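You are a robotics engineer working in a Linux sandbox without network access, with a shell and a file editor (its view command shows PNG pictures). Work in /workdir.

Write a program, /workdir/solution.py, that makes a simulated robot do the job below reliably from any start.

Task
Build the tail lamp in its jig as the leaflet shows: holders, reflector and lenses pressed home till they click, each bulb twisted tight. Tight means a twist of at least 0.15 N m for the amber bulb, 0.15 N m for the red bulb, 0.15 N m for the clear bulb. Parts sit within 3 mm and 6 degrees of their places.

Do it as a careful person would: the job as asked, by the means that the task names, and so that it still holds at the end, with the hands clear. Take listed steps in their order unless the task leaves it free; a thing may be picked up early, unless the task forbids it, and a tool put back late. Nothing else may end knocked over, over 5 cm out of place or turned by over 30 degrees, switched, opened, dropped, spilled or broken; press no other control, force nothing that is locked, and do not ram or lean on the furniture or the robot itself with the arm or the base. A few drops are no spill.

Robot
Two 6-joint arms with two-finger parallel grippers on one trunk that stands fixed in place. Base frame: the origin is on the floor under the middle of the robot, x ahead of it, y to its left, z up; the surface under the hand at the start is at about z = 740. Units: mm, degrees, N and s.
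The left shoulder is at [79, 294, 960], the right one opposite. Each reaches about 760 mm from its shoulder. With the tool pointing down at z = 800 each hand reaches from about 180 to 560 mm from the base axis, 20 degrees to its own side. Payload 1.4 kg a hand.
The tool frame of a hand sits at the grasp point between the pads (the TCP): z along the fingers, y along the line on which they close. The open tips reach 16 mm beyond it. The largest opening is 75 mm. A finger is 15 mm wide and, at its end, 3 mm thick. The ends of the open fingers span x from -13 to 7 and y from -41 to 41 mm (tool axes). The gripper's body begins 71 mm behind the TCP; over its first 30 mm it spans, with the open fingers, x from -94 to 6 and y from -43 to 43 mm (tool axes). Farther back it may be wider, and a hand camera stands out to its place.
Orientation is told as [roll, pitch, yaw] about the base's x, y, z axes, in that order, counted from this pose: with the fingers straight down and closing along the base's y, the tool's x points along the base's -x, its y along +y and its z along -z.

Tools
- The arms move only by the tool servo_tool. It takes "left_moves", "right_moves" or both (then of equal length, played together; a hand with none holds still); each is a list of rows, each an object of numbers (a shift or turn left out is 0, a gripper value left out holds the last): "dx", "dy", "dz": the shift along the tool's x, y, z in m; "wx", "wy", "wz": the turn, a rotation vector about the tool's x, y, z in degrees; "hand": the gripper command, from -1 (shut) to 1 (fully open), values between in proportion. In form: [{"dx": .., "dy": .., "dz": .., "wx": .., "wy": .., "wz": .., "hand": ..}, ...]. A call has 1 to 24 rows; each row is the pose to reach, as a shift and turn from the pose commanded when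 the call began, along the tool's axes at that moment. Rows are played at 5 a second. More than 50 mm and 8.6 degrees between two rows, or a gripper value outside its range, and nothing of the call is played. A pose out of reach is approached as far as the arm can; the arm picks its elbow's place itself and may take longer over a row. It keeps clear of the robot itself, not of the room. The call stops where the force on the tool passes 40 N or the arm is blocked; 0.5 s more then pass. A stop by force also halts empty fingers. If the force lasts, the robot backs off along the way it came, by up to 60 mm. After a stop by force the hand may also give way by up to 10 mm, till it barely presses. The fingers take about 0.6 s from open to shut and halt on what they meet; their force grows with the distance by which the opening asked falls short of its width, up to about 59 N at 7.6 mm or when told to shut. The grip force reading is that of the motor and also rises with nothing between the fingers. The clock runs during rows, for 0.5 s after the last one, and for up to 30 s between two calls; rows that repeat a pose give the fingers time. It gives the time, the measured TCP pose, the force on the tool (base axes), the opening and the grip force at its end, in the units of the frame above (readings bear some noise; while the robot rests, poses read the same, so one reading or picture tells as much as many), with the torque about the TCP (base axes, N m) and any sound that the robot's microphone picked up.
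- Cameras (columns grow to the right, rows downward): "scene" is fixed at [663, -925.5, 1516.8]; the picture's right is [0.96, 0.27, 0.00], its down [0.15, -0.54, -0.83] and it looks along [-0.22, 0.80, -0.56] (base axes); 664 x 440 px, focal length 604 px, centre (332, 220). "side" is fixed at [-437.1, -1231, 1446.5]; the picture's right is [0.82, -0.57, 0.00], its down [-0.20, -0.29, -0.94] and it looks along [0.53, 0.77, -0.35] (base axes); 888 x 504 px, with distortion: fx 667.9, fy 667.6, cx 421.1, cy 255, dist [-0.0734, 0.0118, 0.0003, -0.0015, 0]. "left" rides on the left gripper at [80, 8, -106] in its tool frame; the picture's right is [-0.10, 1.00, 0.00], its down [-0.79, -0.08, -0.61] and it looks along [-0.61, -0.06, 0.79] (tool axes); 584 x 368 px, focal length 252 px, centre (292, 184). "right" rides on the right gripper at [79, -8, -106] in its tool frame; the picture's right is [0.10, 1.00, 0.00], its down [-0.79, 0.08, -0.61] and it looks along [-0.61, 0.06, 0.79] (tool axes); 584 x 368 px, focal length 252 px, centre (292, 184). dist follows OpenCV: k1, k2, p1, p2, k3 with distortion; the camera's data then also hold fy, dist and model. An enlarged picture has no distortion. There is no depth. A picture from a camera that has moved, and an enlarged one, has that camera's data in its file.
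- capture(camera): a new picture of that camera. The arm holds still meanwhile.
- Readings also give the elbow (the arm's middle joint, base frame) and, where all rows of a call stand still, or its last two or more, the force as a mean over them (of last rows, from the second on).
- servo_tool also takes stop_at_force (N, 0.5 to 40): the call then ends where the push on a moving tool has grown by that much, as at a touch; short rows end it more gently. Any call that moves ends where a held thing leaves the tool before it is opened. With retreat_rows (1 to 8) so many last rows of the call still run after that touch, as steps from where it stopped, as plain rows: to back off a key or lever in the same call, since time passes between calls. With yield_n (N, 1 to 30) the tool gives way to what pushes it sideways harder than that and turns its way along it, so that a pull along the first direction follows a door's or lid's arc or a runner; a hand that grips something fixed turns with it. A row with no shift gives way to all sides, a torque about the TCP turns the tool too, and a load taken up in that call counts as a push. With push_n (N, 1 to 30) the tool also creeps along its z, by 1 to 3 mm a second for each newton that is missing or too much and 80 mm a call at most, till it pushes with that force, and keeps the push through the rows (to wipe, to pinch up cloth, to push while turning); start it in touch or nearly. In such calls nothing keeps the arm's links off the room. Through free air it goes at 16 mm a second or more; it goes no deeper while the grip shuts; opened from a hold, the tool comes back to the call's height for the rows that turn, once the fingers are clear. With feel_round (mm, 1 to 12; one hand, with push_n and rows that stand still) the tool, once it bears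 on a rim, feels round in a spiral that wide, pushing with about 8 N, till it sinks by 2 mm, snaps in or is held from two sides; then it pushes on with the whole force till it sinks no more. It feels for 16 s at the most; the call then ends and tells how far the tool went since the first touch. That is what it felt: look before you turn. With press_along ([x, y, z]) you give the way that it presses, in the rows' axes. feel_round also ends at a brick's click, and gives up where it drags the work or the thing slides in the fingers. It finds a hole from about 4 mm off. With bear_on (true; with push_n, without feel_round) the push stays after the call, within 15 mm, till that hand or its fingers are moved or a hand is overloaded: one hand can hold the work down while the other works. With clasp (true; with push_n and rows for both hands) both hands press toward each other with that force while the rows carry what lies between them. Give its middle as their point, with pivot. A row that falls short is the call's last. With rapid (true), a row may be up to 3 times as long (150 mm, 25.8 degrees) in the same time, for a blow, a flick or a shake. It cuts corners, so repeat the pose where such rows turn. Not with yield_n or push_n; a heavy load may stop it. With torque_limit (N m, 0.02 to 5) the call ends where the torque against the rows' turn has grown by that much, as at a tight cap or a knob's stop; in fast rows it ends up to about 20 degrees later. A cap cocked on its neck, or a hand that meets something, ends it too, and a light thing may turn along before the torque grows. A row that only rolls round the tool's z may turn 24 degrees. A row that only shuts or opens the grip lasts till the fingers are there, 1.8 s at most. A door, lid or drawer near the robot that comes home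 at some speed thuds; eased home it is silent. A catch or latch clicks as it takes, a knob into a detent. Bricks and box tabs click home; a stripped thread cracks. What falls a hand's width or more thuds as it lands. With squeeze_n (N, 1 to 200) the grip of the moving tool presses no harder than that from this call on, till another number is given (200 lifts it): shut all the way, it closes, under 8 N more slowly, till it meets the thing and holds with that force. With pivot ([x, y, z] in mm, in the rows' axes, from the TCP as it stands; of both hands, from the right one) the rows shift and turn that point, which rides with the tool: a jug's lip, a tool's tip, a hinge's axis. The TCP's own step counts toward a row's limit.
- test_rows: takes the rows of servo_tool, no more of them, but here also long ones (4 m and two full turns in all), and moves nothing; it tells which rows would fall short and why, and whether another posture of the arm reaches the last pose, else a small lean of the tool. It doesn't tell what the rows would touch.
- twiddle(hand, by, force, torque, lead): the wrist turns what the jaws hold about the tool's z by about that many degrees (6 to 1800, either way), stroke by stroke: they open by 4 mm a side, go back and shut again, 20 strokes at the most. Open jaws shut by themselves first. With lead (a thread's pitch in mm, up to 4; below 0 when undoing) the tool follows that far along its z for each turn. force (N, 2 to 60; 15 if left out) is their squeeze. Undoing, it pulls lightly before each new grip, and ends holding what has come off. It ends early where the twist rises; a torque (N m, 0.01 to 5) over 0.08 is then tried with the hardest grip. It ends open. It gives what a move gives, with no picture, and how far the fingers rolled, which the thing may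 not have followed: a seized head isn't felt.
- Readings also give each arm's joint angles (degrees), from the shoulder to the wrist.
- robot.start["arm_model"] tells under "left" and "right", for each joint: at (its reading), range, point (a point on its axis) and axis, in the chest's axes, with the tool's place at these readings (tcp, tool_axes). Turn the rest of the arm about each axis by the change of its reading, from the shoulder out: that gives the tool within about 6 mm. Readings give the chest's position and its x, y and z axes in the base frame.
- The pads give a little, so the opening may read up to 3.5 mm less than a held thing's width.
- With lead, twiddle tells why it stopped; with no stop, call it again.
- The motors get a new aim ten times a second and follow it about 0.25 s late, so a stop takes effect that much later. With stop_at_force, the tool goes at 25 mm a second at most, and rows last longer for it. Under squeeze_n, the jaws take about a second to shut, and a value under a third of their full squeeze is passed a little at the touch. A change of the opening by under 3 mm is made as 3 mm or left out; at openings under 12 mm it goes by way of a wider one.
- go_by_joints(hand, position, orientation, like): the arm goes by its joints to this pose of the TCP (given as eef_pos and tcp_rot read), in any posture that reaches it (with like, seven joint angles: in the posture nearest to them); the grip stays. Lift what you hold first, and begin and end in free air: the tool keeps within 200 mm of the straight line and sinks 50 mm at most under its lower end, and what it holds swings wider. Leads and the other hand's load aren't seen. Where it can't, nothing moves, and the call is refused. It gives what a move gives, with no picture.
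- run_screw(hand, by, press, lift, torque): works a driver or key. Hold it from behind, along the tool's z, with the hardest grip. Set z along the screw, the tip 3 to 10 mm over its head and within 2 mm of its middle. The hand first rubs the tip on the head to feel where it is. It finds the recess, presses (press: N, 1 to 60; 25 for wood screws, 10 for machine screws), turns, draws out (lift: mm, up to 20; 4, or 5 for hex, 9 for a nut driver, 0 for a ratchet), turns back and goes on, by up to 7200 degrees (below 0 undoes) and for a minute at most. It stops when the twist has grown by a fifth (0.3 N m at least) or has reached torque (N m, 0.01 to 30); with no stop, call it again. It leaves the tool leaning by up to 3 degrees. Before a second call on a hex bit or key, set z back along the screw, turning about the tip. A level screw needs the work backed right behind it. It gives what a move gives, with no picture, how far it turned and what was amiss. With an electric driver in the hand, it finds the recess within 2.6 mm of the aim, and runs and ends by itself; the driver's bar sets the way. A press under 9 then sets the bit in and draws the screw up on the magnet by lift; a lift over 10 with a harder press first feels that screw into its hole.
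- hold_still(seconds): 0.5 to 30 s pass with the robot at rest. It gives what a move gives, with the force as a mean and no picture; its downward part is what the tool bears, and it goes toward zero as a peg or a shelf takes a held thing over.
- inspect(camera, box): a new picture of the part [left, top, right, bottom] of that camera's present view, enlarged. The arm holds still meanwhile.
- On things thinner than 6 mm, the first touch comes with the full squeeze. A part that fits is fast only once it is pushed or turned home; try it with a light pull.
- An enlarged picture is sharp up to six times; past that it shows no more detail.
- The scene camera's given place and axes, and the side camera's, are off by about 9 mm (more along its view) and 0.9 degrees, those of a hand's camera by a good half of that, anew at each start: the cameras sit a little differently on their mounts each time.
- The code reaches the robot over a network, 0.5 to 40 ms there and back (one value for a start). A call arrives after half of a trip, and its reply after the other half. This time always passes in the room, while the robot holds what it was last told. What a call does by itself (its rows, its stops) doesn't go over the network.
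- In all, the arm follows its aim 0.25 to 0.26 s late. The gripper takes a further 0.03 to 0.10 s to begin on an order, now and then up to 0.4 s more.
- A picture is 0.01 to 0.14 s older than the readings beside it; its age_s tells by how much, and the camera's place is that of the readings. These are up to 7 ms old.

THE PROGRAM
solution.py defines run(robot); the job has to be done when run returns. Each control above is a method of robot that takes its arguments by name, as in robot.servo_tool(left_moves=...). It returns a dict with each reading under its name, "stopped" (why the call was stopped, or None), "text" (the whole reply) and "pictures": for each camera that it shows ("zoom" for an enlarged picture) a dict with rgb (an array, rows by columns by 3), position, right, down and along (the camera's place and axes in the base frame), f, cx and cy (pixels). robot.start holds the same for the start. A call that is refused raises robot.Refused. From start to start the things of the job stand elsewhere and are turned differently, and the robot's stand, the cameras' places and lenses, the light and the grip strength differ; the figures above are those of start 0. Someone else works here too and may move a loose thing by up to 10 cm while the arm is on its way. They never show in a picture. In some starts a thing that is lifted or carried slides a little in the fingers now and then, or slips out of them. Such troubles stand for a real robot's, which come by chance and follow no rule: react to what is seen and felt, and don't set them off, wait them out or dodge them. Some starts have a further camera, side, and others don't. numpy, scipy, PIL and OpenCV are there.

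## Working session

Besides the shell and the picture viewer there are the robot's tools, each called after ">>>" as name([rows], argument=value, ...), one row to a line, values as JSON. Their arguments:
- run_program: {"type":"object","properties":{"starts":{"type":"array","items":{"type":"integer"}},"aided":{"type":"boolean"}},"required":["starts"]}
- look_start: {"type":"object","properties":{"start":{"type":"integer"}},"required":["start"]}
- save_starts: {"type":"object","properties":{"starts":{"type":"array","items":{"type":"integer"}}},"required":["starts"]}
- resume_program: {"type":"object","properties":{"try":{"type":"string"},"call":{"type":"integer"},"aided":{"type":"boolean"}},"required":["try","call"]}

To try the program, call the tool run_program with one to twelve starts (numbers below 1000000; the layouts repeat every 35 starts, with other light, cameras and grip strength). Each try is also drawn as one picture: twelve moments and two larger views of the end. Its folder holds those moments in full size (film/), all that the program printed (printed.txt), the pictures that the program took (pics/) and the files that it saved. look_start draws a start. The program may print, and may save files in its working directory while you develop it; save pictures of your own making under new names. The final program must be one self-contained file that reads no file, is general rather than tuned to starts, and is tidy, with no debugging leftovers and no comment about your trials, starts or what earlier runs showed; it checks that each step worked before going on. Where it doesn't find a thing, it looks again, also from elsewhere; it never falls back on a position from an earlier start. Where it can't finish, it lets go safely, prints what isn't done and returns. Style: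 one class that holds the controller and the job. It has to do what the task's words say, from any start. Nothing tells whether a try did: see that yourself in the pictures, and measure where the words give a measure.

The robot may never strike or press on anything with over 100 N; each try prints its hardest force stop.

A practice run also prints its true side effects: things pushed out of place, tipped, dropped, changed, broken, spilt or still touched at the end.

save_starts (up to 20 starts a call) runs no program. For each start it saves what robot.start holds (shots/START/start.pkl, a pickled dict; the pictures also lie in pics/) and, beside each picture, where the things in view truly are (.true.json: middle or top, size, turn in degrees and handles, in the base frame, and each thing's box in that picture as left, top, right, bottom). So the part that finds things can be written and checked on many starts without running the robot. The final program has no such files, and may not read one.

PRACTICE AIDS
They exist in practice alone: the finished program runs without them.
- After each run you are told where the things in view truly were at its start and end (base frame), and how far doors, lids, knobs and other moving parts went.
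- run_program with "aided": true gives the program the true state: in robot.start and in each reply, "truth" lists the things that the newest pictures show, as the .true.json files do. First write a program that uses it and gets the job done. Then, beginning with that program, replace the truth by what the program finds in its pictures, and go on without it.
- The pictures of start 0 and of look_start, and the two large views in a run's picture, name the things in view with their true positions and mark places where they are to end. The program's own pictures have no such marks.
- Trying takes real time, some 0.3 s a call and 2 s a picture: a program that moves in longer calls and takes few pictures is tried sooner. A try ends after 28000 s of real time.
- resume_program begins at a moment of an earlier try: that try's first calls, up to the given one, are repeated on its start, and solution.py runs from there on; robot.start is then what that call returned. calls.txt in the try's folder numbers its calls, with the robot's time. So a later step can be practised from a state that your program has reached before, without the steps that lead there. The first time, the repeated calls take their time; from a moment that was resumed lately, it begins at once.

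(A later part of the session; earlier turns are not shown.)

```bash
cd /workdir; cat src/20_arms.py src/30_sight.py
```

```text
class TailLampJob:
    """The controller of both arms and the job."""

    def __init__(self, robot):
        self.robot, self.reading = robot, robot.start
        self.chest = np.array(robot.start["chest position"], float)
        self.shoulder = {h: self.chest + np.r_[robot.start["arm_model"][h]["point"][0][:2], 0] for h in SIDE}
        self.joint_offset = {h: np.zeros(6) for h in SIDE}
        self.arm_offset = {h: np.zeros(3) for h in SIDE}
        self.mount = {h: camera_mount(h) for h in SIDE}
        self.wanted = {h: self.read_pose(h) for h in SIDE}
        self.commanded = dict(self.wanted)
        self.sense = {h: np.zeros(6) for h in SIDE}
        self.tint = {h: np.ones(3) for h in SIDE}
        self.held = {h: None for h in SIDE}
        self.heard, self.taken, self.failed = [], [], []
        self.sightings, self.solved = [], np.zeros(30)
        self.things = list_things()
        self.jig, self.housing = self.things["jig"], self.things["housing"]

    # ------------------------------------------------------------ kinematics

    def links(self, hand, q):
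        """arm_links for the true arm at the motors' angles q."""
        return arm_links(hand, self.shoulder[hand] + self.arm_offset[hand], q + self.joint_offset[hand])

    def joints_for(self, hand, T):
        """The motors' angles that put the tool truly at the poses T."""
        return arm_joints(hand, self.shoulder[hand] + self.arm_offset[hand], T) - self.joint_offset[hand]

    def bulk(self, hand, T, points):
        """Points of the hand and points round the wrist at the true tool poses T."""
        _, _, end, wrist = self.links(hand, self.joints_for(hand, T))
        centre = T[..., :3, 3] - T[..., :3, :3] @ WRIST_TO_TCP
        balls = np.stack([end, centre, centre - 50 * wrist[..., 0], centre + 55 * wrist[..., 0]], -2)
        balls = balls[..., None, :] + 42 * np.vstack([np.eye(3), -np.eye(3)])
        return np.concatenate([apply(T, points), balls.reshape(T.shape[:-2] + (24, 3))], -2)

    def margin(self, hand, T):
        """About how many degrees the arm keeps from its joints' ends and its trunk at the true tool poses T."""
        q = self.joints_for(hand, T)
        inside = np.minimum(q - JOINT_LOW, JOINT_HIGH - q).min(-1)
        stretch = q[..., 2] + self.joint_offset[hand][2] - JOINT_LOW[2] + 4
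        x, y, z = np.moveaxis(self.bulk(hand, T, HAND_CORNERS) - self.chest, -1, 0)
        trunk = np.minimum.reduce([np.maximum(x - 161, z + 99), np.maximum(x - 145, np.abs(y) - 15),
                                   np.maximum(np.hypot(x - 60, np.abs(y) - 300) - 73, z - 84)]).min(-1)
        return np.minimum.reduce([inside, stretch, trunk / 2.5 + 2])

    def read_pose(self, hand):
        axes = Rotation.from_euler("xyz", self.reading[hand + "_tcp_rot"], degrees=True).as_matrix()
        return pose(self.reading[hand + "_eef_pos"], axes @ DOWN)

    def true_pose(self, hand, T):
        return self.links(hand, arm_joints(hand, self.shoulder[hand], T))[0]

    def motor_pose(self, hand, T):
        return arm_links(hand, self.shoulder[hand], self.joints_for(hand, T))[0]

    def tool(self, hand):
        """Where the tool truly is."""
        return self.true_pose(hand, self.read_pose(hand))

    def aim(self, hand):
        """Where the tool is truly meant to be."""
        return self.true_pose(hand, self.wanted[hand])

    def width(self, hand):
        return self.reading[hand + "_width"]

    def force(self, hand):
        return np.array(self.reading[hand + "_wrist_force"])

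    def height(self, hand):
        """How high the tool is; the arm bends under a load, which the motors don't tell."""
        return self.tool(hand)[2, 3] + FLEX * self.force(hand)[2]

    # ------------------------------------------------------------ moving

    def call(self, name, **arguments):
        reply = getattr(self.robot, name)(**arguments)
        if "clock" in reply:
            self.reading = reply
            self.heard += [line for line in reply["text"].splitlines() if line.startswith("heard")]
        return reply

    def play(self, hand, path, opening=None, rest=0, stride=40., load=0, **options):
        """Moves through the true tool poses of a path.  Gives the reason if it was stopped.

        Each joint is commanded ahead by the angle that its friction holds it back, and by the angle
        that it gives when the pads bear straight down with the load."""
        shoulder, wanted = self.shoulder[hand], self.wanted[hand]
        poses = subdivide(wanted, [self.motor_pose(hand, T) for T in path], stride, 7.2)
        ahead, q = [], arm_joints(hand, shoulder, wanted)
        for T in poses:
            q, before = arm_joints(hand, shoulder, T), q
            self.sense[hand] = np.clip(self.sense[hand] + (q - before) / .04, -1, 1)
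            heights = (arm_links(hand, shoulder, q + np.eye(7, 6) / 100)[0] @ np.r_[PAD, 1])[:, 2]
            torques = load * np.degrees(heights[6] - heights[:6]) / 10
            ahead.append(arm_links(hand, shoulder, q + friction(q) * self.sense[hand] + torques / STIFFNESS)[0])
        ahead = subdivide(self.commanded[hand], ahead, 49, 8.5)
        ahead += (ahead or [self.commanded[hand]])[-1:] * rest
        self.wanted[hand], stopped = (poses or [wanted])[-1], None
        for first in range(0, len(ahead), 24):
            rows = self.rows(hand, ahead[first:first + 24], opening)
            reply = self.call("servo_tool", **{hand + "_moves": rows}, **options)
            self.commanded[hand] = ahead[first:first + 24][-1]
            stopped = reply["stopped"] or ("out of reach" if "out of reach" in reply["text"] else None)
            if stopped:
                break
        if stopped:
            self.take_stock(hand, slack=True)
        return stopped

    def rows(self, hand, poses, opening=None):
        steps = between(self.commanded[hand], np.array(poses)) * (.001, .001, .001, 1, 1, 1)
        for before, spin in zip(steps[:, 3:], steps[1:, 3:]):
            if norm(spin - before) > 180:
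                spin -= 360 * unit(spin)
        grip = {} if opening is None else {"hand": float(np.clip(2 * opening / FULL_OPEN - 1, -1, 1))}
        return [dict(zip(("dx", "dy", "dz", "wx", "wy", "wz"), d), **grip) for d in steps.tolist()]

    def in_reach(self, hand, path):
        """Asks the robot whether it can follow a path of true tool poses."""
        poses = self.motor_pose(hand, np.array(path)[::-(len(path) // 25 + 1)][::-1])
        return "fall short" not in self.call("test_rows", **{hand + "_moves": self.rows(hand, poses)})["text"]

    def take_stock(self, hand, slack=False):
        """Goes on from where the arm has come to rest, in free air or after a stop."""
        self.wanted[hand] = self.read_pose(hand)
        self.sense[hand] = self.sense[hand] * (not slack)
        q = arm_joints(hand, self.shoulder[hand], self.wanted[hand])
        self.commanded[hand] = arm_links(hand, self.shoulder[hand], q + friction(q) * self.sense[hand])[0]

    def joint_path(self, hand, start, goal):
        a, b = self.joints_for(hand, start), self.joints_for(hand, goal)
        d = between(start, goal)
        n = int(max(np.abs(b - a).max() / 7, norm(d[3:]) / 7, norm(d[:3]) / 34)) + 1
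        return self.links(hand, a + (b - a) * np.arange(1, n + 1)[:, None] / n)[0]

    # ------------------------------------------------------------ pictures

    def picture(self, hand, points=None, pad=1.15):
        """A picture from a hand's camera, enlarged to the given points if there are any."""
        self.take_stock(hand)
        shown = self.robot.start["pictures"][hand]
        size = np.array(shown["rgb"].shape[1::-1])
        box = None
        if points is not None:
            whole = Record(f=shown["f"], centre=np.array([shown["cx"], shown["cy"]]))
            u = np.clip(project(whole, apply(inv(self.tool(hand) @ self.mount[hand]), points)), 0, size)
            half = size / 2 * max((np.ptp(u, axis=0) / size).max() * pad, .2)
            if half[0] < .45 * size[0]:
                middle = np.clip((u.min(0) + u.max(0)) / 2, half, size - half)
                box = [int(v) for v in np.r_[middle - half, middle + half].round()]
        if box:
            shot = self.call("inspect", camera=hand, box=box)["pictures"]["zoom"]
        else:
            shot = self.call("capture", camera=hand)["pictures"][hand]
        return self.make_view(hand, shot, self.width(hand))

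    def make_view(self, hand, shot, width):
        axes = Rotation.from_matrix(np.array([shot["right"], shot["down"], shot["along"]]).T).as_matrix()
        rgb = np.asarray(shot["rgb"])
        view = Record(hand=hand, rgb=rgb, f=shot["f"], centre=np.array([shot["cx"], shot["cy"]]) - .5,
                      size=np.array(rgb.shape[1::-1]), width=width, colours={},
                      smooth=cv2.GaussianBlur(rgb.astype(np.float32), (0, 0), .6 + shot["f"] / 2000),
                      joints=arm_joints(hand, self.shoulder[hand], pose(shot["position"], axes) @ inv(camera_mount(hand))))
        self.place_view(view)
        return view

    def place_view(self, view):
        """Sets a view's camera pose and the mask of the hand itself from the present calibration."""
        view.T = self.links(view.hand, view.joints)[0] @ self.mount[view.hand]
        mask, to_camera = np.zeros(view.size[::-1], np.uint8), inv(self.mount[view.hand])
        sections = ((16.5, -5, 3.2), (1, -19, 6.2), (-11, -30, 8.5), (-45, -70, 23.5), (-66, -90, 25))
        for s in (-1, 1):
            for pair in zip(sections, sections[1:]):
                corners = [(x, s * (view.width / 2 + y), z) for z, back, thick in pair
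                           for x, y in ((back, 0), (6.5, 0), (6.5, thick))]
                fill(mask, project(view, apply(to_camera, corners)))
        fill(mask, project(view, apply(to_camera, np.vstack([rect(50, 63, z, -43) for z in (-62, -100)]))))
        grow = 2 * int(1.5 + view.f / 250) + 1
        view.mask = cv2.dilate(mask, np.ones((grow, grow), np.uint8)) > 0

    def viewpoint(self, hand, point, distance, yaw, pitch, roll=0, raised=16):
        """The tool pose that puts a point so many degrees above the middle of the picture."""
        axes = about(2, yaw) @ about(1, pitch) @ about(0, roll) @ DOWN
        sight = self.mount[hand] @ turn(0, raised) @ (0, 0, distance, 1)
        return pose(point - axes @ sight[:3], axes)

    # ------------------------------------------------------------ finding things

    def colour_map(self, view, colour):
        """How surely each pixel has a colour, from 0 to 1."""
        if not view.colours:
            log = np.log((view.smooth + 5) / self.tint[view.hand]).astype(np.float32)
            view.colours[None] = (log[..., 0] - log[..., 1], log[..., 2] - log[..., 1], log.mean(2))
        if colour not in view.colours:
            inside = [np.minimum(value - low, high - value) / soft + .5
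                      for value, (low, high), soft in zip(view.colours[None], COLOURS[colour], (.04, .04, .25))]
            view.colours[colour] = np.clip(np.minimum.reduce(inside), 0, 1)
        return view.colours[colour]

    def balance(self, view):
        """Takes the bench top's colour from a picture that shows mostly the bench."""
        seen = view.smooth[~view.mask] + 5
        seen = seen[seen.sum(1) > np.percentile(seen.sum(1), 35)]
        self.tint[view.hand] = np.median(seen, axis=0)
        view.colours.clear()

    def known(self, *but):
        return [t for t in self.things.values()
                if t.T is not None and all(t is not other for other in but + tuple(self.held.values()))]

    def support(self, thing, spot):
        """The height of what a thing at this spot stands on."""
        height = BENCH_Z
        if thing.kind not in ("jig", "board", "leaflet"):
            for other in self.known(thing):
                if other.kind in ("jig", "board", "housing"):
                    base = other.shape.solids[0].corners
                    if (np.abs(apply(inv(other.T), np.r_[spot[:2], other.T[2, 3]])[:2]) < base.max(0)[:2]).all():
                        height = max(height, apply(other.T, base)[:, 2].max())
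        return height

    def blind(self, view, thing):
        """The pixels that tell nothing about a thing: the hand, other things and all but the bench."""
        out = view.mask.copy()
        if thing is not self.jig:
            out |= ~covered(view, self.jig.T, [(x, y, z) for x in np.linspace(*BENCH_X, 25)
                                               for y in np.linspace(*BENCH_Y, 25) for z in (-JIG_TOP, 30)])
        for other in self.known(thing):
            if other.kind == "leaflet":
                out |= grown(covered(view, other.T, other.shape.edges[:, :3]), int(view.f / 40))
            elif apply(inv(view.T) @ other.T, other.corners)[:, 2].min() > 20:
                for colour, area in painted(view, other, other.T).items():
                    if colour not in ("brown", "wood", "black") or alike(colour, thing.colour):
                        out |= grown(area, int(1.5 + view.f / 250))
        return out

    def blobs(self, view, thing, blind):
        """Patches of a thing's colour as (promise, pixel), the likeliest first."""
        found = ((self.colour_map(view, thing.colour) > .5) & ~blind).astype(np.uint8)
        found = cv2.morphologyEx(found, cv2.MORPH_OPEN, np.ones((3, 3), np.uint8))
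        found = cv2.morphologyEx(found, cv2.MORPH_CLOSE, np.ones((5, 5), np.uint8))
        _, _, stats, centres = cv2.connectedComponentsWithStats(found)
        out = []
        for k in np.argsort(-stats[1:, cv2.CC_STAT_AREA])[:10] + 1:
            spot = on_plane(view, centres[k], BENCH_Z + thing.rests[0][2, 3] + thing.middle[2])
            outline = pixels(view, shift(*spot[:2], BENCH_Z) @ thing.rests[0], thing.corners)
            ratio = stats[k, cv2.CC_STAT_AREA] / max(cv2.contourArea(cv2.convexHull(outline.astype(np.float32))), 1)
            distance = norm(spot - view.T[:3, 3])
            if ratio > .1 and distance < 900:
                out.append((min(ratio / .7, 1, 1.5 / ratio) / (distance + 300), centres[k]))
        return sorted(out, key=lambda blob: -blob[0])

    def match(self, view, thing, pixel, blind, again=2):
        """The few resting poses near a pixel that cover a thing's colours best."""
        height = apply(thing.rests[0], thing.middle)[2]
        floor = self.support(thing, on_plane(view, pixel, BENCH_Z + 5 + height))
        spot = on_plane(view, pixel, floor + height)
        scale = 24 * apply(inv(view.T), spot)[2] / (thing.radius * view.f)
        warp = np.c_[scale * np.eye(2), 56 - scale * np.asarray(pixel)]
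        small = Record(T=view.T, f=view.f * scale, centre=(view.centre - pixel) * scale + 38, size=np.array([76, 76]))
        evidence, tried = {}, []
        for colour in {p.colour for p in thing.shape.patches} & set(COLOURS):
            vote = ((2 * self.colour_map(view, colour) - .9) * ~blind).astype(np.float32)
            evidence[colour] = cv2.warpAffine(cv2.GaussianBlur(vote, (0, 0), max(.4 / scale, .3)), warp, (112, 112))
        for r, rest in enumerate(thing.rests):
            upright = abs(rest[2, 2]) > .9
            span = 360 if not upright else 360 / thing.symmetry if thing.symmetry else 1
            for yaw in np.arange(0, span, 15 if thing.radius < 60 else 6):
                T = shift(*spot[:2], floor) @ turn(2, yaw) @ rest
                score = sum(cv2.matchTemplate(evidence[colour], area.astype(np.float32), cv2.TM_CCORR)
                            for colour, area in painted(small, thing, T).items() if colour in evidence)
                _, best, _, corner = cv2.minMaxLoc(score)
                moved = on_plane(view, pixel + (np.array(corner) - 18) / scale, spot[2])
                tried.append((best, r, shift(*(moved - spot)) @ T))
        tried.sort(key=lambda entry: -entry[0])
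        chosen = [tried[0][1:]]
        for score, r, T in tried:
            same = [other for k, other in chosen if k == r]
            if score > .75 * tried[0][0] and len(same) < 3 and all(self.apart(thing, T, U)[1] > 40 for U in same):
                chosen.append((r, T))
        better = pixels(view, chosen[0][1], thing.middle)
        if again and norm(better - pixel) * scale > (2 if thing.radius > 60 else 8):
            return self.match(view, thing, better, blind, again - 1)
        return [T for _, T in chosen]

    @staticmethod
    def apart(thing, A, B):
        """The distance and the angle between two poses of a thing, but for turns that don't show."""
        distance = norm(apply(A, thing.middle) - apply(B, thing.middle))
        if not thing.symmetry:
            return distance, angle_between(A[:3, 2], B[:3, 2])
        return distance, min(norm(between(A @ turn(2, 360 * k / thing.symmetry), B)[3:])
                             for k in range(thing.symmetry))

    @staticmethod
    def spread(thing, T, across, up, tilt, yaw):
        """The covariance of a thing's pose from deviations of its middle in the base's axes."""
        J = carried(pose(thing.middle, T[:3, :3].T))
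        return J @ np.diag(np.square([across, across, up, tilt, tilt, yaw])) @ J.T

    def agreement(self, view, thing, T, blind):
        """How well the colours agree with a thing at T, from 0 to 1, and how much of it shows."""
        X = apply(inv(view.T) @ T, thing.corners)
        outline = project(view, X).astype(np.float32)
        size = max(cv2.contourArea(cv2.convexHull(outline)), 1)
        rim = int(np.sqrt(size) / 7) + 2
        low, high = np.clip([outline.min(0) - rim, outline.max(0) + rim + 1], 0, view.size).astype(int)
        if X[:, 2].min() < 20 or (high - low).min() < 4:
            return 0., 0.
        window = np.s_[low[1]:high[1], low[0]:high[0]]
        areas = painted(Record(T=view.T, f=view.f, centre=view.centre - low, size=high - low), thing, T)
        whole, open_ = np.logical_or.reduce(list(areas.values())), ~blind[window]
        right = sum((self.colour_map(view, colour)[window] if colour in COLOURS else area)[area & open_].sum()
                    for colour, area in areas.items())
        spilt = self.colour_map(view, thing.colour)[window][grown(whole, rim) & ~grown(whole, 1) & open_].sum()
        shown = (whole & open_).sum()
        return right / (shown + spilt + 1), min(shown / size, 1.)

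    def settle(self, view, thing, T, slack=1.):
        """Fits a thing that rests at about T."""
        depth = max(apply(inv(view.T) @ T, thing.middle)[2], 50)
        T = shift(z=self.support(thing, apply(T, thing.middle)) - apply(T, thing.corners)[:, 2].min()) @ T
        return fit_edges(view, thing.shape, T, self.spread(thing, T, 15, slack, slack, 15),
                         max(thing.radius / 14, 3.5) * view.f / depth, view.mask)

    def find(self, thing, views, near=None, slack=1., tries=5):
        """The fit of a thing that agrees best with these views, if need be within 120 mm of a point."""
        blinds, fits = [self.blind(view, thing) for view in views], []
        blobs = [(promise, k, pixel) for k, view in enumerate(views)
                 for promise, pixel in self.blobs(view, thing, blinds[k])
                 if near is None or norm(on_plane(view, pixel, near[2]) - near) < 120 + thing.radius]
        for _, k, pixel in sorted(blobs, key=lambda blob: -blob[0])[:tries]:
            for T in self.match(views[k], thing, pixel, blinds[k]):
                fit = self.settle(views[k], thing, T, slack)
                if fit:
                    colour, shown = np.array([self.agreement(v, thing, fit.T, b) for v, b in zip(views, blinds)]).T
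                    fit.colour, fit.view = colour @ shown / max(shown.sum(), .7), views[k]
                    fit.quality = fit.colour * fit.found
                    fits.append(fit)
        return max(fits, key=lambda fit: fit.quality * np.sqrt(fit.hits.sum()) * (1 if fit.T[2, 2] > -.5 else .8), default=None)

    def find_leaflet(self, views):
        """Finds the leaflet's lower edge, beyond the jig, in a plan of the bench made from the views."""
        leaflet, edge = self.things["leaflet"], np.inf
        slope = leaflet.corners[:, 2].max() / leaflet.corners[:, 1].max()
        x, y = np.meshgrid(np.arange(-480, 481, 4.), np.arange(20, 441, 4.))
        strip = np.full((17, 121), -1, np.float32)
        strip[9:, 8:-8] = 1
        frames = [self.jig.T @ shift(z=-JIG_TOP) @ turn(2, yaw) for yaw in range(-24, 25, 2)]
        for _ in range(2):
            tried = []
            for frame in frames:
                votes = np.zeros(x.shape, np.float32)
                for view in views:
                    X = apply(inv(view.T) @ frame, np.stack([x, y, slope * np.clip(y - edge, 0, 40)], -1))
                    vote = ((2 * self.colour_map(view, "white") - 1) * ~view.mask).astype(np.float32)
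                    votes += cv2.remap(vote, project(view, X).astype(np.float32), None, cv2.INTER_LINEAR) * (X[..., 2] > 50)
                _, score, _, (i, j) = cv2.minMaxLoc(cv2.matchTemplate(np.clip(votes, -1, 1), strip, cv2.TM_CCORR))
                tried.append((score, x[0, i + 60], y[j + 9, 0] - 2, frame))
            score, middle, edge, frame = max(tried, key=lambda entry: entry[0])
            frames = [frame]
        if score > .35 * strip.size:
            leaflet.T = frame @ shift(middle, edge)

    # ------------------------------------------------------------ calibration

    def sight_fingers(self, view):
        """Notes where the camera sees its own fingers."""
        hand = view.hand
        tool, J = view.T @ inv(camera_mount(hand)), carried(camera_mount(hand))
        cov, nothing = J @ np.diag(np.square(MOUNT_SPREAD)) @ J.T, np.zeros_like(view.mask)
        starts = [view.T @ shift(x, y, z) @ inv(camera_mount(hand))
                  for x in (-5, 5) for y in (-5, 5) for z in (-10, 0, 10)]
        fits = [fit_edges(view, finger_shape(view.width), tool, cov, view.f / 22, nothing, T) for T in starts]
        fit = max(filter(None, fits), key=lambda fit: fit.found, default=None)
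        if fit and fit.found > .5:
            self.note(view, fit, (.6, .6, .6, .5, .5, .5), False)

    def note(self, view, fit, noise, of_jig):
        """Keeps a sighting of the jig or the fingers for the calibration."""
        cov = inv(fit.information + 1e-6 * np.eye(6)) + np.diag(np.square(noise))
        self.sightings.append(Record(hand=view.hand, joints=view.joints, seen=inv(view.T) @ fit.T, of_jig=of_jig,
                                     weight=np.linalg.cholesky(inv(cov)).T))
        self.calibrate()
        self.place_view(view)

    def calibrate(self):
        """Solves for both arms' joint offsets and shifts, their cameras' seats and the jig's place."""
        def arm(hand, x):
            """Fifteen unknowns make an arm; it is nearly true at a usual pose before its shoulder."""
            shoulder = self.shoulder[hand]
            usual = pose(shoulder + (280, 0, -100), DOWN)
            bent = arm_links(hand, shoulder, arm_joints(hand, shoulder, usual) + x[..., :6])[0]
            return x[..., :6], x[..., 12:] + (usual - bent)[..., :3, 3], camera_mount(hand) @ step(x[..., 6:12])

        def jig_at(x):
            return shift(z=BENCH_Z + JIG_TOP) @ step(x[..., [0, 1, 0, 0, 0, 2]] * (1, 1, 0, 0, 0, 1))

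        def misses(X):
            out = [X[:, :30] / np.tile(np.r_[JOINT_SPREAD, MOUNT_SPREAD, 3, 3, 3], 2), (X[:, 30:] - x[30:]) / 200]
            for k, hand in enumerate(SIDE):
                joints, offset, mount = arm(hand, X[:, 15 * k:15 * k + 15])
                for s in (s for s in self.sightings if s.hand == hand):
                    tool = arm_links(hand, self.shoulder[hand] + offset, s.joints + joints)[0]
                    miss = between(mount @ s.seen, inv(tool) @ jig_at(X[:, 30:]) if s.of_jig else np.eye(4)) @ s.weight.T
                    out.append(miss / (1 + miss[0] @ miss[0] / 40) ** .5)
            return np.hstack(out)

        jig = np.eye(4) if self.jig.T is None else self.jig.T
        x = np.r_[self.solved, jig[:2, 3], np.degrees(np.arctan2(jig[1, 0], jig[0, 0]))]
        for _ in range(20):
            m = misses(x + np.vstack([np.zeros(33), 1e-4 * np.eye(33)]))
            change = np.linalg.lstsq((m[1:] - m[0]).T / 1e-4, -m[0], rcond=None)[0]
            x = x + change
            if np.abs(change).max() < .02:
                break
        self.solved = x[:30]
        for k, hand in enumerate(SIDE):
            self.joint_offset[hand], self.arm_offset[hand], self.mount[hand] = arm(hand, x[15 * k:15 * k + 15])
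        if self.jig.T is not None:
            self.jig.T = jig_at(x[30:])
```

```bash
cd /workdir; cat src/40_room.py src/45_plan.py src/50_survey.py
```

```text
    # ------------------------------------------------------------ keeping clear

    def relief(self, *but, floor=0):
        """Height maps of the bench and all that stands on it, by how many mm they are widened."""
        heights = np.full(MAP_CELLS, BENCH_Z + floor, np.float32)
        for thing in self.known(*but):
            for body in thing.shape.solids:
                corners = apply(thing.T, body.corners)
                cells = (corners[:, :2] - MAP_CORNER) / CELL
                area = np.zeros(MAP_CELLS, np.uint8)
                fill(area, cells[:, ::-1] - .5)
                i, j = np.nonzero(area)
                top = corners[:, 2].max()
                if thing.kind == "leaflet":
                    depth = apply(inv(thing.T), np.c_[(np.c_[i, j] + .5) * CELL + MAP_CORNER, i * 0 + BENCH_Z])[:, 1]
                    top = BENCH_Z + (top - BENCH_Z) * ramp(depth, -8, body.corners[:, 1].max() - 8)
                heights[i, j] = np.maximum(heights[i, j], top)
        if self.jig.T is not None:
            heights[:, int((self.jig.T[1, 3] - BENCH_X[0] - MAP_CORNER[1]) / CELL):] = 2000
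        return {by: cv2.dilate(heights, cv2.getStructuringElement(cv2.MORPH_ELLIPSE, (by + 1, by + 1)))
                for by in (0, 2, 4, 8, 16)}

    @staticmethod
    def above(heights, points):
        """The least height of each set of points over a height map."""
        return (points[..., 2] - under(heights, points)).min(-1)

    def body_room(self, hand, T, width, relief):
        """How far the gripper's body and the wrist stay above the things and off the other arm."""
        points = hand_points(width)
        P = self.bulk(hand, T, points[points[:, 2] < -30])
        parked = np.maximum(np.maximum(SIDE[hand] * P[..., 1] + 230, P[..., 0] - 400), 940 - P[..., 2]).min(-1)
        return np.minimum(self.above(relief[16], P), parked)

    def path_room(self, hand, T, relief):
        """How far the hand and what it holds stay above the things at the tool poses T."""
        room = np.minimum(self.body_room(hand, T, self.width(hand), relief) - 8,
                          self.above(relief[8], apply(T, hand_points(self.width(hand)))))
        thing = self.held[hand]
        if thing:
            room = np.minimum(room, self.above(relief[8], apply(T @ thing.grip, thing.shape.edges[::7, :3])))
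        return room

    def ways(self, hand, goal, floor):
        """Paths to a tool pose: first the clear ones, from the lowest up, then the less clear ones."""
        start, relief, others = self.aim(hand), self.relief(floor=floor), []
        needed = min(5, self.margin(hand, np.array([start, goal])).min() - .5)
        for pull in (0, 60, -50, 130):
            for level in (0, 80, 95, 110, 130, 170, 230):
                ends = []
                for T in (start, goal):
                    inward = unit(np.r_[self.shoulder[hand][:2] - T[:2, 3], 0])
                    lifted = shift(*pull * inward[:2], max(BENCH_Z + level - T[2, 3], abs(pull) / 3)) @ T
                    ends += [lifted if self.margin(hand, lifted) > needed or not pull else shift(z=lifted[2, 3] - T[2, 3]) @ T]
                path = np.concatenate([ends[:1], self.joint_path(hand, *ends)])
                fine = np.array(subdivide(path[0], path, 12, 4))
                merit = min(self.path_room(hand, fine, relief).min() - 14, 0) + 5 * min(self.margin(hand, fine).min() - needed, 0)
                path = [B for A, B in zip([start, *path], [*path, goal]) if norm(between(A, B)) > .05] or [goal]
                if merit == 0:
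                    yield path
                else:
                    others.append((merit - len(others) / 10, path))
        yield from (path for _, path in sorted(others, key=lambda way: -way[0])[:5])

    def travel(self, hand, goal, opening=None, rest=1):
        """Brings the tool to a pose, with the other arm parked.  Tells whether it got there."""
        other, opening = "right" if hand == "left" else "left", None if self.held[hand] else opening
        if norm(self.aim(other)[:3, 3] - self.parking(other)[:3, 3]) > 60 and norm(goal[:3, 3] - self.parking(hand)[:3, 3]) > 1:
            self.travel(other, self.parking(other), rest=0)
        for floor in (LENS_TOP - 10, LENS_TOP + 25):
            path = next((path for path in islice(self.ways(hand, goal, floor), 8) if self.in_reach(hand, path)), None)
            if path and not self.play(hand, path, opening, rest):
                return True
            if not path or self.held[hand] and not self.still_holds(hand):
                break
        self.failed += [goal] * 3
        return False

    def parking(self, hand):
        return pose(self.shoulder[hand] + (175, 30 * SIDE[hand], 35), DOWN)

    def look(self, hand, point, distance, points=None, yaw=None, pitch=0, roll=0, opening=None):
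        """Looks at a point from as near the wished side as can be reached."""
        radial = np.degrees(np.arctan2(*(point - self.shoulder[hand])[1::-1]))
        yaw = radial if yaw is None else yaw
        options = [(abs(dy) / 30 + abs(dp) / 15 + dd / 40 + abs(roll - r) / 15,
                    self.viewpoint(hand, point, distance + dd, yaw + dy, pitch + dp, r))
                   for dy in range(-90, 91, 15) for dp in (-30, -15, 0, 15, 30) for dd in (0, 35, 80, 140)
                   for r in {roll, 0}]
        T = np.array([T for _, T in options])
        cost = (np.array([c for c, _ in options]) + 2 * np.maximum(6 - self.margin(hand, T), 0)
                + np.maximum(22 - self.path_room(hand, T, self.relief(floor=LENS_TOP - 10)), 0))
        any(self.travel(hand, T[k], opening, 2) for k in cost.argsort()[:12:4])
        return self.picture(hand, points)

    # ------------------------------------------------------------ planning

    def tool_costs(self, hand, T, width, relief):
        """How awkward it is to come down to the tool poses T with the jaws round so wide a thing."""
        cost = np.full(T.shape[:-2], 99.)
        fit = (T[..., 2, 2] < -.42) & (np.abs(T[..., 2, 1]) < .3)
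        margin = np.minimum(self.margin(hand, T[fit]), self.margin(hand, shift(z=HOVER) @ T[fit]))
        fit[fit] = margin > -1
        T, margin, opening = T[fit], margin[margin > -1], min(width + 2 * JAW_GAP, FULL_OPEN)
        if len(T):
            points = hand_points(opening)
            fingers, body = apply(T, points[points[:, 2] > -30]), apply(T, points[points[:, 2] < -30])
            cost[fit] = (2 * ramp(margin, 16, 4) + 20 * ramp(margin, 4, -1)
                         + (angle_between(T[:, :3, 2], (0, 0, -1)) / 30) ** 2 + 15 * np.abs(T[:, 2, 1])
                         + sum(weight * ramp(self.above(relief[by], fingers), 1, -4)
                               for by, weight in ((0, 25), (2, 6), (4, 2), (8, 1)))
                         + 25 * ramp(self.above(relief[4], body), 6, -4)
                         + 6 * ramp(self.body_room(hand, T, opening, relief), 14, -20)
                         + sum(3 * (norm(T[:, :2, 3] - F[:2, 3], axis=1) < 25) * ramp(norm(T[:, :3, :3] - F[:3, :3], axis=(1, 2)), 1.2, 0)
                               for F in self.failed))
        return cost

    def grasp_costs(self, thing, places, relief):
        """For each place of a thing and each pair of hand and grasp, the least cost and its tool pose."""
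        costs, poses = [], []
        for hand in SIDE:
            for grasp in thing.grasps:
                T = places[:, None] @ grasp.poses
                cost = self.tool_costs(hand, T, grasp.width, relief) + grasp.cost
                costs.append(cost.min(1))
                poses.append(T[np.arange(len(T)), cost.argmin(1)])
        return np.stack(costs, 1), np.stack(poses, 1)

    def free_places(self, thing, relief):
        """Resting poses of a thing on the open bench, each well apart from the other things."""
        x, y = np.meshgrid(np.arange(250, 621, 15.), self.jig.T[1, 3] + np.arange(-330, 331, 15.))
        spots = np.c_[x.ravel(), y.ravel(), np.full(x.size, BENCH_Z)]
        clear = cv2.distanceTransform((relief[0] < BENCH_Z + 1).astype(np.uint8), cv2.DIST_L2, 5) * CELL
        for spot in self.taken:
            spots = spots[norm(spots - spot, axis=1) > 45]
        turns = np.concatenate([turn(2, np.arange(0, 360 / thing.symmetry if thing.symmetry else 1, 15)
                                     if rest[2, 2] > .9 else np.arange(0, 360, 20)) @ rest for rest in thing.rests[:2]])
        places = pose(spots)[:, None] @ turns
        room = under(clear, apply(places, thing.shape.edges[::len(thing.shape.edges) // 60, :3])).min(-1)
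        merit = np.minimum(room.max(1), 60) - norm(spots[:, :2] - (400, 0), axis=1) / 15
        chosen = []
        while len(chosen) < 9 and merit.max() > -15:
            k = merit.argmax()
            chosen.append(places[k][room[k] > min(22, room[k].max() - 4)])
            merit[norm(spots - spots[k], axis=1) < 75] = -99
        return np.concatenate(chosen)

    def plan(self, thing):
        """The next move of a thing on the easiest way to its seat; a thing in the way goes aside."""
        aside = thing.aside
        relief, ways = self.relief(thing), [(hand, grasp) for hand in SIDE for grasp in thing.grasps]
        (take,), (tools,) = self.grasp_costs(thing, thing.T[None], relief)
        if self.holder_of(thing):
            take = np.array([0 if self.held[hand] is thing and grasp is thing.grasp else 999 for hand, grasp in ways])
        seat = self.seat(thing)
        (seating,), (seat_tools,) = self.grasp_costs(thing, seat[None], self.relief(*self.loose()) if aside else relief)
        seating += [grasp.blind for _, grasp in ways]
        best = (take + seating).argmin()
        cost, place, release = (take + seating)[best] + 999 * aside, seat, seat_tools[best]
        if cost > REGRASP + 3:
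            places = self.free_places(thing, relief)
            there, poses = self.grasp_costs(thing, places, relief)
            onward = seating
            for _ in range(3):
                by_bench = there + REGRASP + (there + onward).min(1)[:, None]
                onward = np.minimum(seating, by_bench.min(0))
            k, way = np.unravel_index((take + by_bench).argmin(), there.shape)
            if (take + by_bench)[k, way] < cost:
                best, cost, place, release = way, (take + by_bench)[k, way], places[k], poses[k, way]
        hand, grasp = ways[best]
        if cost > HOPELESS and self.holder_of(thing):
            return self.anyhow(thing, places[:, :3, 3])
        grip = inv(grasp.poses[0]) if self.holder_of(thing) else inv(tools[best]) @ thing.T
        return Record(hand=hand, grasp=grasp, grip=grip, release=release, cost=cost, final=place is seat)

    def anyhow(self, thing, spots):
        """The move that puts a held thing on the bench as it hangs, where no resting pose can be reached."""
        hand = self.holder_of(thing)
        T = (pose(spots)[:, None] @ pose(axes=about(2, np.arange(-90, 91, 30)) @ DOWN)).reshape(-1, 4, 4)
        T[:, 2, 3] += BENCH_Z - apply(T @ thing.grip, thing.corners)[..., 2].min(1)
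        release = T[self.tool_costs(hand, T, thing.width, self.relief()).argmin()]
        return Record(hand=hand, grasp=thing.grasp, grip=thing.grip, release=release, cost=HOPELESS, final=False)

    def holder_of(self, thing):
        """The hand that holds a thing, if any."""
        return next((hand for hand in SIDE if self.held[hand] is thing), None)

    def loose(self):
        return [t for t in self.things.values() if hasattr(t, "grasps") and not t.home]

    def seat(self, thing):
        """Where a thing is to end."""
        if thing is self.housing:
            return self.jig.T.copy()
        frame = self.housing.T if self.housing.home else self.jig.T
        if thing.kind == "reflector":
            return frame @ shift(REFLECTOR_X, 0, DECK)
        colours = HOLDER_COLOURS if thing.kind == "holder" else LAMP_COLOURS
        height = {"holder": DECK - FLANGE, "bulb": DECK - FLANGE + HOLDER_TOP - BORE, "lens": DECK}[thing.kind]
        return frame @ shift(SOCKET_X[colours.index(thing.name.split()[0])], 0, height)

    # ------------------------------------------------------------ the survey

    def sight_jig(self, views):
        """Fits the jig in the best of these views and takes that into the calibration."""
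        view, T, reach = views[0], self.jig.T, 8
        if sum(s.of_jig and s.hand == view.hand for s in self.sightings) < 4:
            fit = self.find(self.jig, views, slack=6, tries=3)
            if not fit or fit.quality < .3:
                return False
            view, T, reach = fit.view, fit.T, 5
        fit = fit_edges(view, self.jig.shape, T, self.spread(self.jig, T, 10, 10, 4, 4), reach, view.mask)
        if not fit or fit.found < .55 or fit.count < 100:
            return False
        if self.jig.T is None:
            self.jig.T = fit.T
        self.note(view, fit, (.4, .4, .4, .15, .15, .15), True)
        return True

    def overlook(self, hand):
        """Views from high above that cover an arm's side of the bench."""
        s, views = SIDE[hand], []
        for x, y, yaw in ((270, 330, 0), (440, 330, 0), (440, 80, -15), (290, 20, -15)):
            self.travel(hand, pose((x, s * y, 960), about(2, s * yaw) @ DOWN), 0, 2)
            views.append(self.picture(hand))
        return views

    def get_bearings(self, hand):
        """Calibrates an arm and gives its views of the bench."""
        s, views = SIDE[hand], self.overlook(hand)
        self.balance(views[2])
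        self.sight_jig(views)
        for view in views:
            self.place_view(view)
        if self.things["leaflet"].T is None:
            self.find_leaflet(views)
        for distance, yaw, pitch, roll in ((330, 0, 15, 0), (290, 45, 10, 0), (250, 10, -15, 20),
                                           (240, -10, 20, -20), (290, -50, 0, 0), (210, -10, 0, 0)):
            view = self.look(hand, self.jig.T[:3, 3], distance, None, s * yaw, pitch, s * roll)
            self.sight_jig([view])
            views.append(view)
        return views

    def survey(self):
        """Calibrates both arms and finds all things."""
        for hand in SIDE:
            self.sight_fingers(self.make_view(hand, self.robot.start["pictures"][hand], self.width(hand)))
        views = [view for hand in SIDE for view in self.get_bearings(hand)]
        for view in views:
            self.place_view(view)
        self.find_leaflet(views)
        for thing in self.things.values():
            if thing.kind not in ("jig", "leaflet"):
                self.accept(thing, self.find(thing, views, slack=2), .1)

    @staticmethod
    def accept(thing, fit, least):
        """Takes a fit as a thing's pose if it is good enough.  Turns that don't show are left out."""
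        if not fit or fit.quality < least:
            return False
        T = fit.T
        if not thing.symmetry:
            x, y, z = T[:3, 2]
            T = pose(T[:3, 3], about(2, np.degrees(np.arctan2(y, x))) @ about(1, angle_between((x, y, z), (0, 0, 1))))
        thing.T, thing.quality = T, fit.quality
        return True

    def surroundings(self, thing, by):
        return middle_of(thing) + (thing.radius + by) * np.vstack([np.eye(3)[:2], -np.eye(3)[:2], (0, 0, .4), (0, 0, -.4)])

    def examine(self, thing, view):
        """The best fit of a thing near its last place, resting or leaning."""
        fit = self.find(thing, [view], middle_of(thing), tries=3)
        if fit and fit.quality < .6:
            leaning = self.find(thing, [view], apply(fit.T, thing.middle), slack=8, tries=2)
            if leaning and leaning.quality > 1.15 * fit.quality:
                return leaning
        return fit

    def locate(self, thing):
        """Finds a thing and its neighbours in a close look; searches the bench if it has gone."""
        for attempt in range(6):
            if thing.T is None and not self.search(thing):
                return False
            hand, spot = self.plan(thing).hand, middle_of(thing)
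            radial = np.degrees(np.arctan2(*(spot - self.shoulder[hand])[1::-1]))
            view = self.look(hand, spot, max(185, 2.1 * thing.radius), self.surroundings(thing, 45),
                             radial + (0, 0, 45, -45, 80, -80)[attempt], 10, opening=FULL_OPEN)
            if self.accept(thing, self.examine(thing, view), .35 if attempt < 3 else .18):
                if norm(middle_of(thing) - spot) < 35:
                    for other in self.loose():
                        if other is not thing and other.T is not None and norm(middle_of(other) - spot) < 75:
                            self.accept(other, self.find(other, [view], middle_of(other), tries=2), .4)
                    return True
            elif not self.accept(thing, self.find(thing, [self.picture(hand)], spot, slack=2), .15) and attempt % 2:
                thing.T = None
        return False

    def search(self, thing):
        """Looks over the whole bench for a thing."""
        views = []
        for hand in SIDE:
            views += self.overlook(hand)
            if self.accept(thing, self.find(thing, views, slack=2), .4):
                return True
        return self.accept(thing, self.find(thing, views, slack=4, tries=10), .1)
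```

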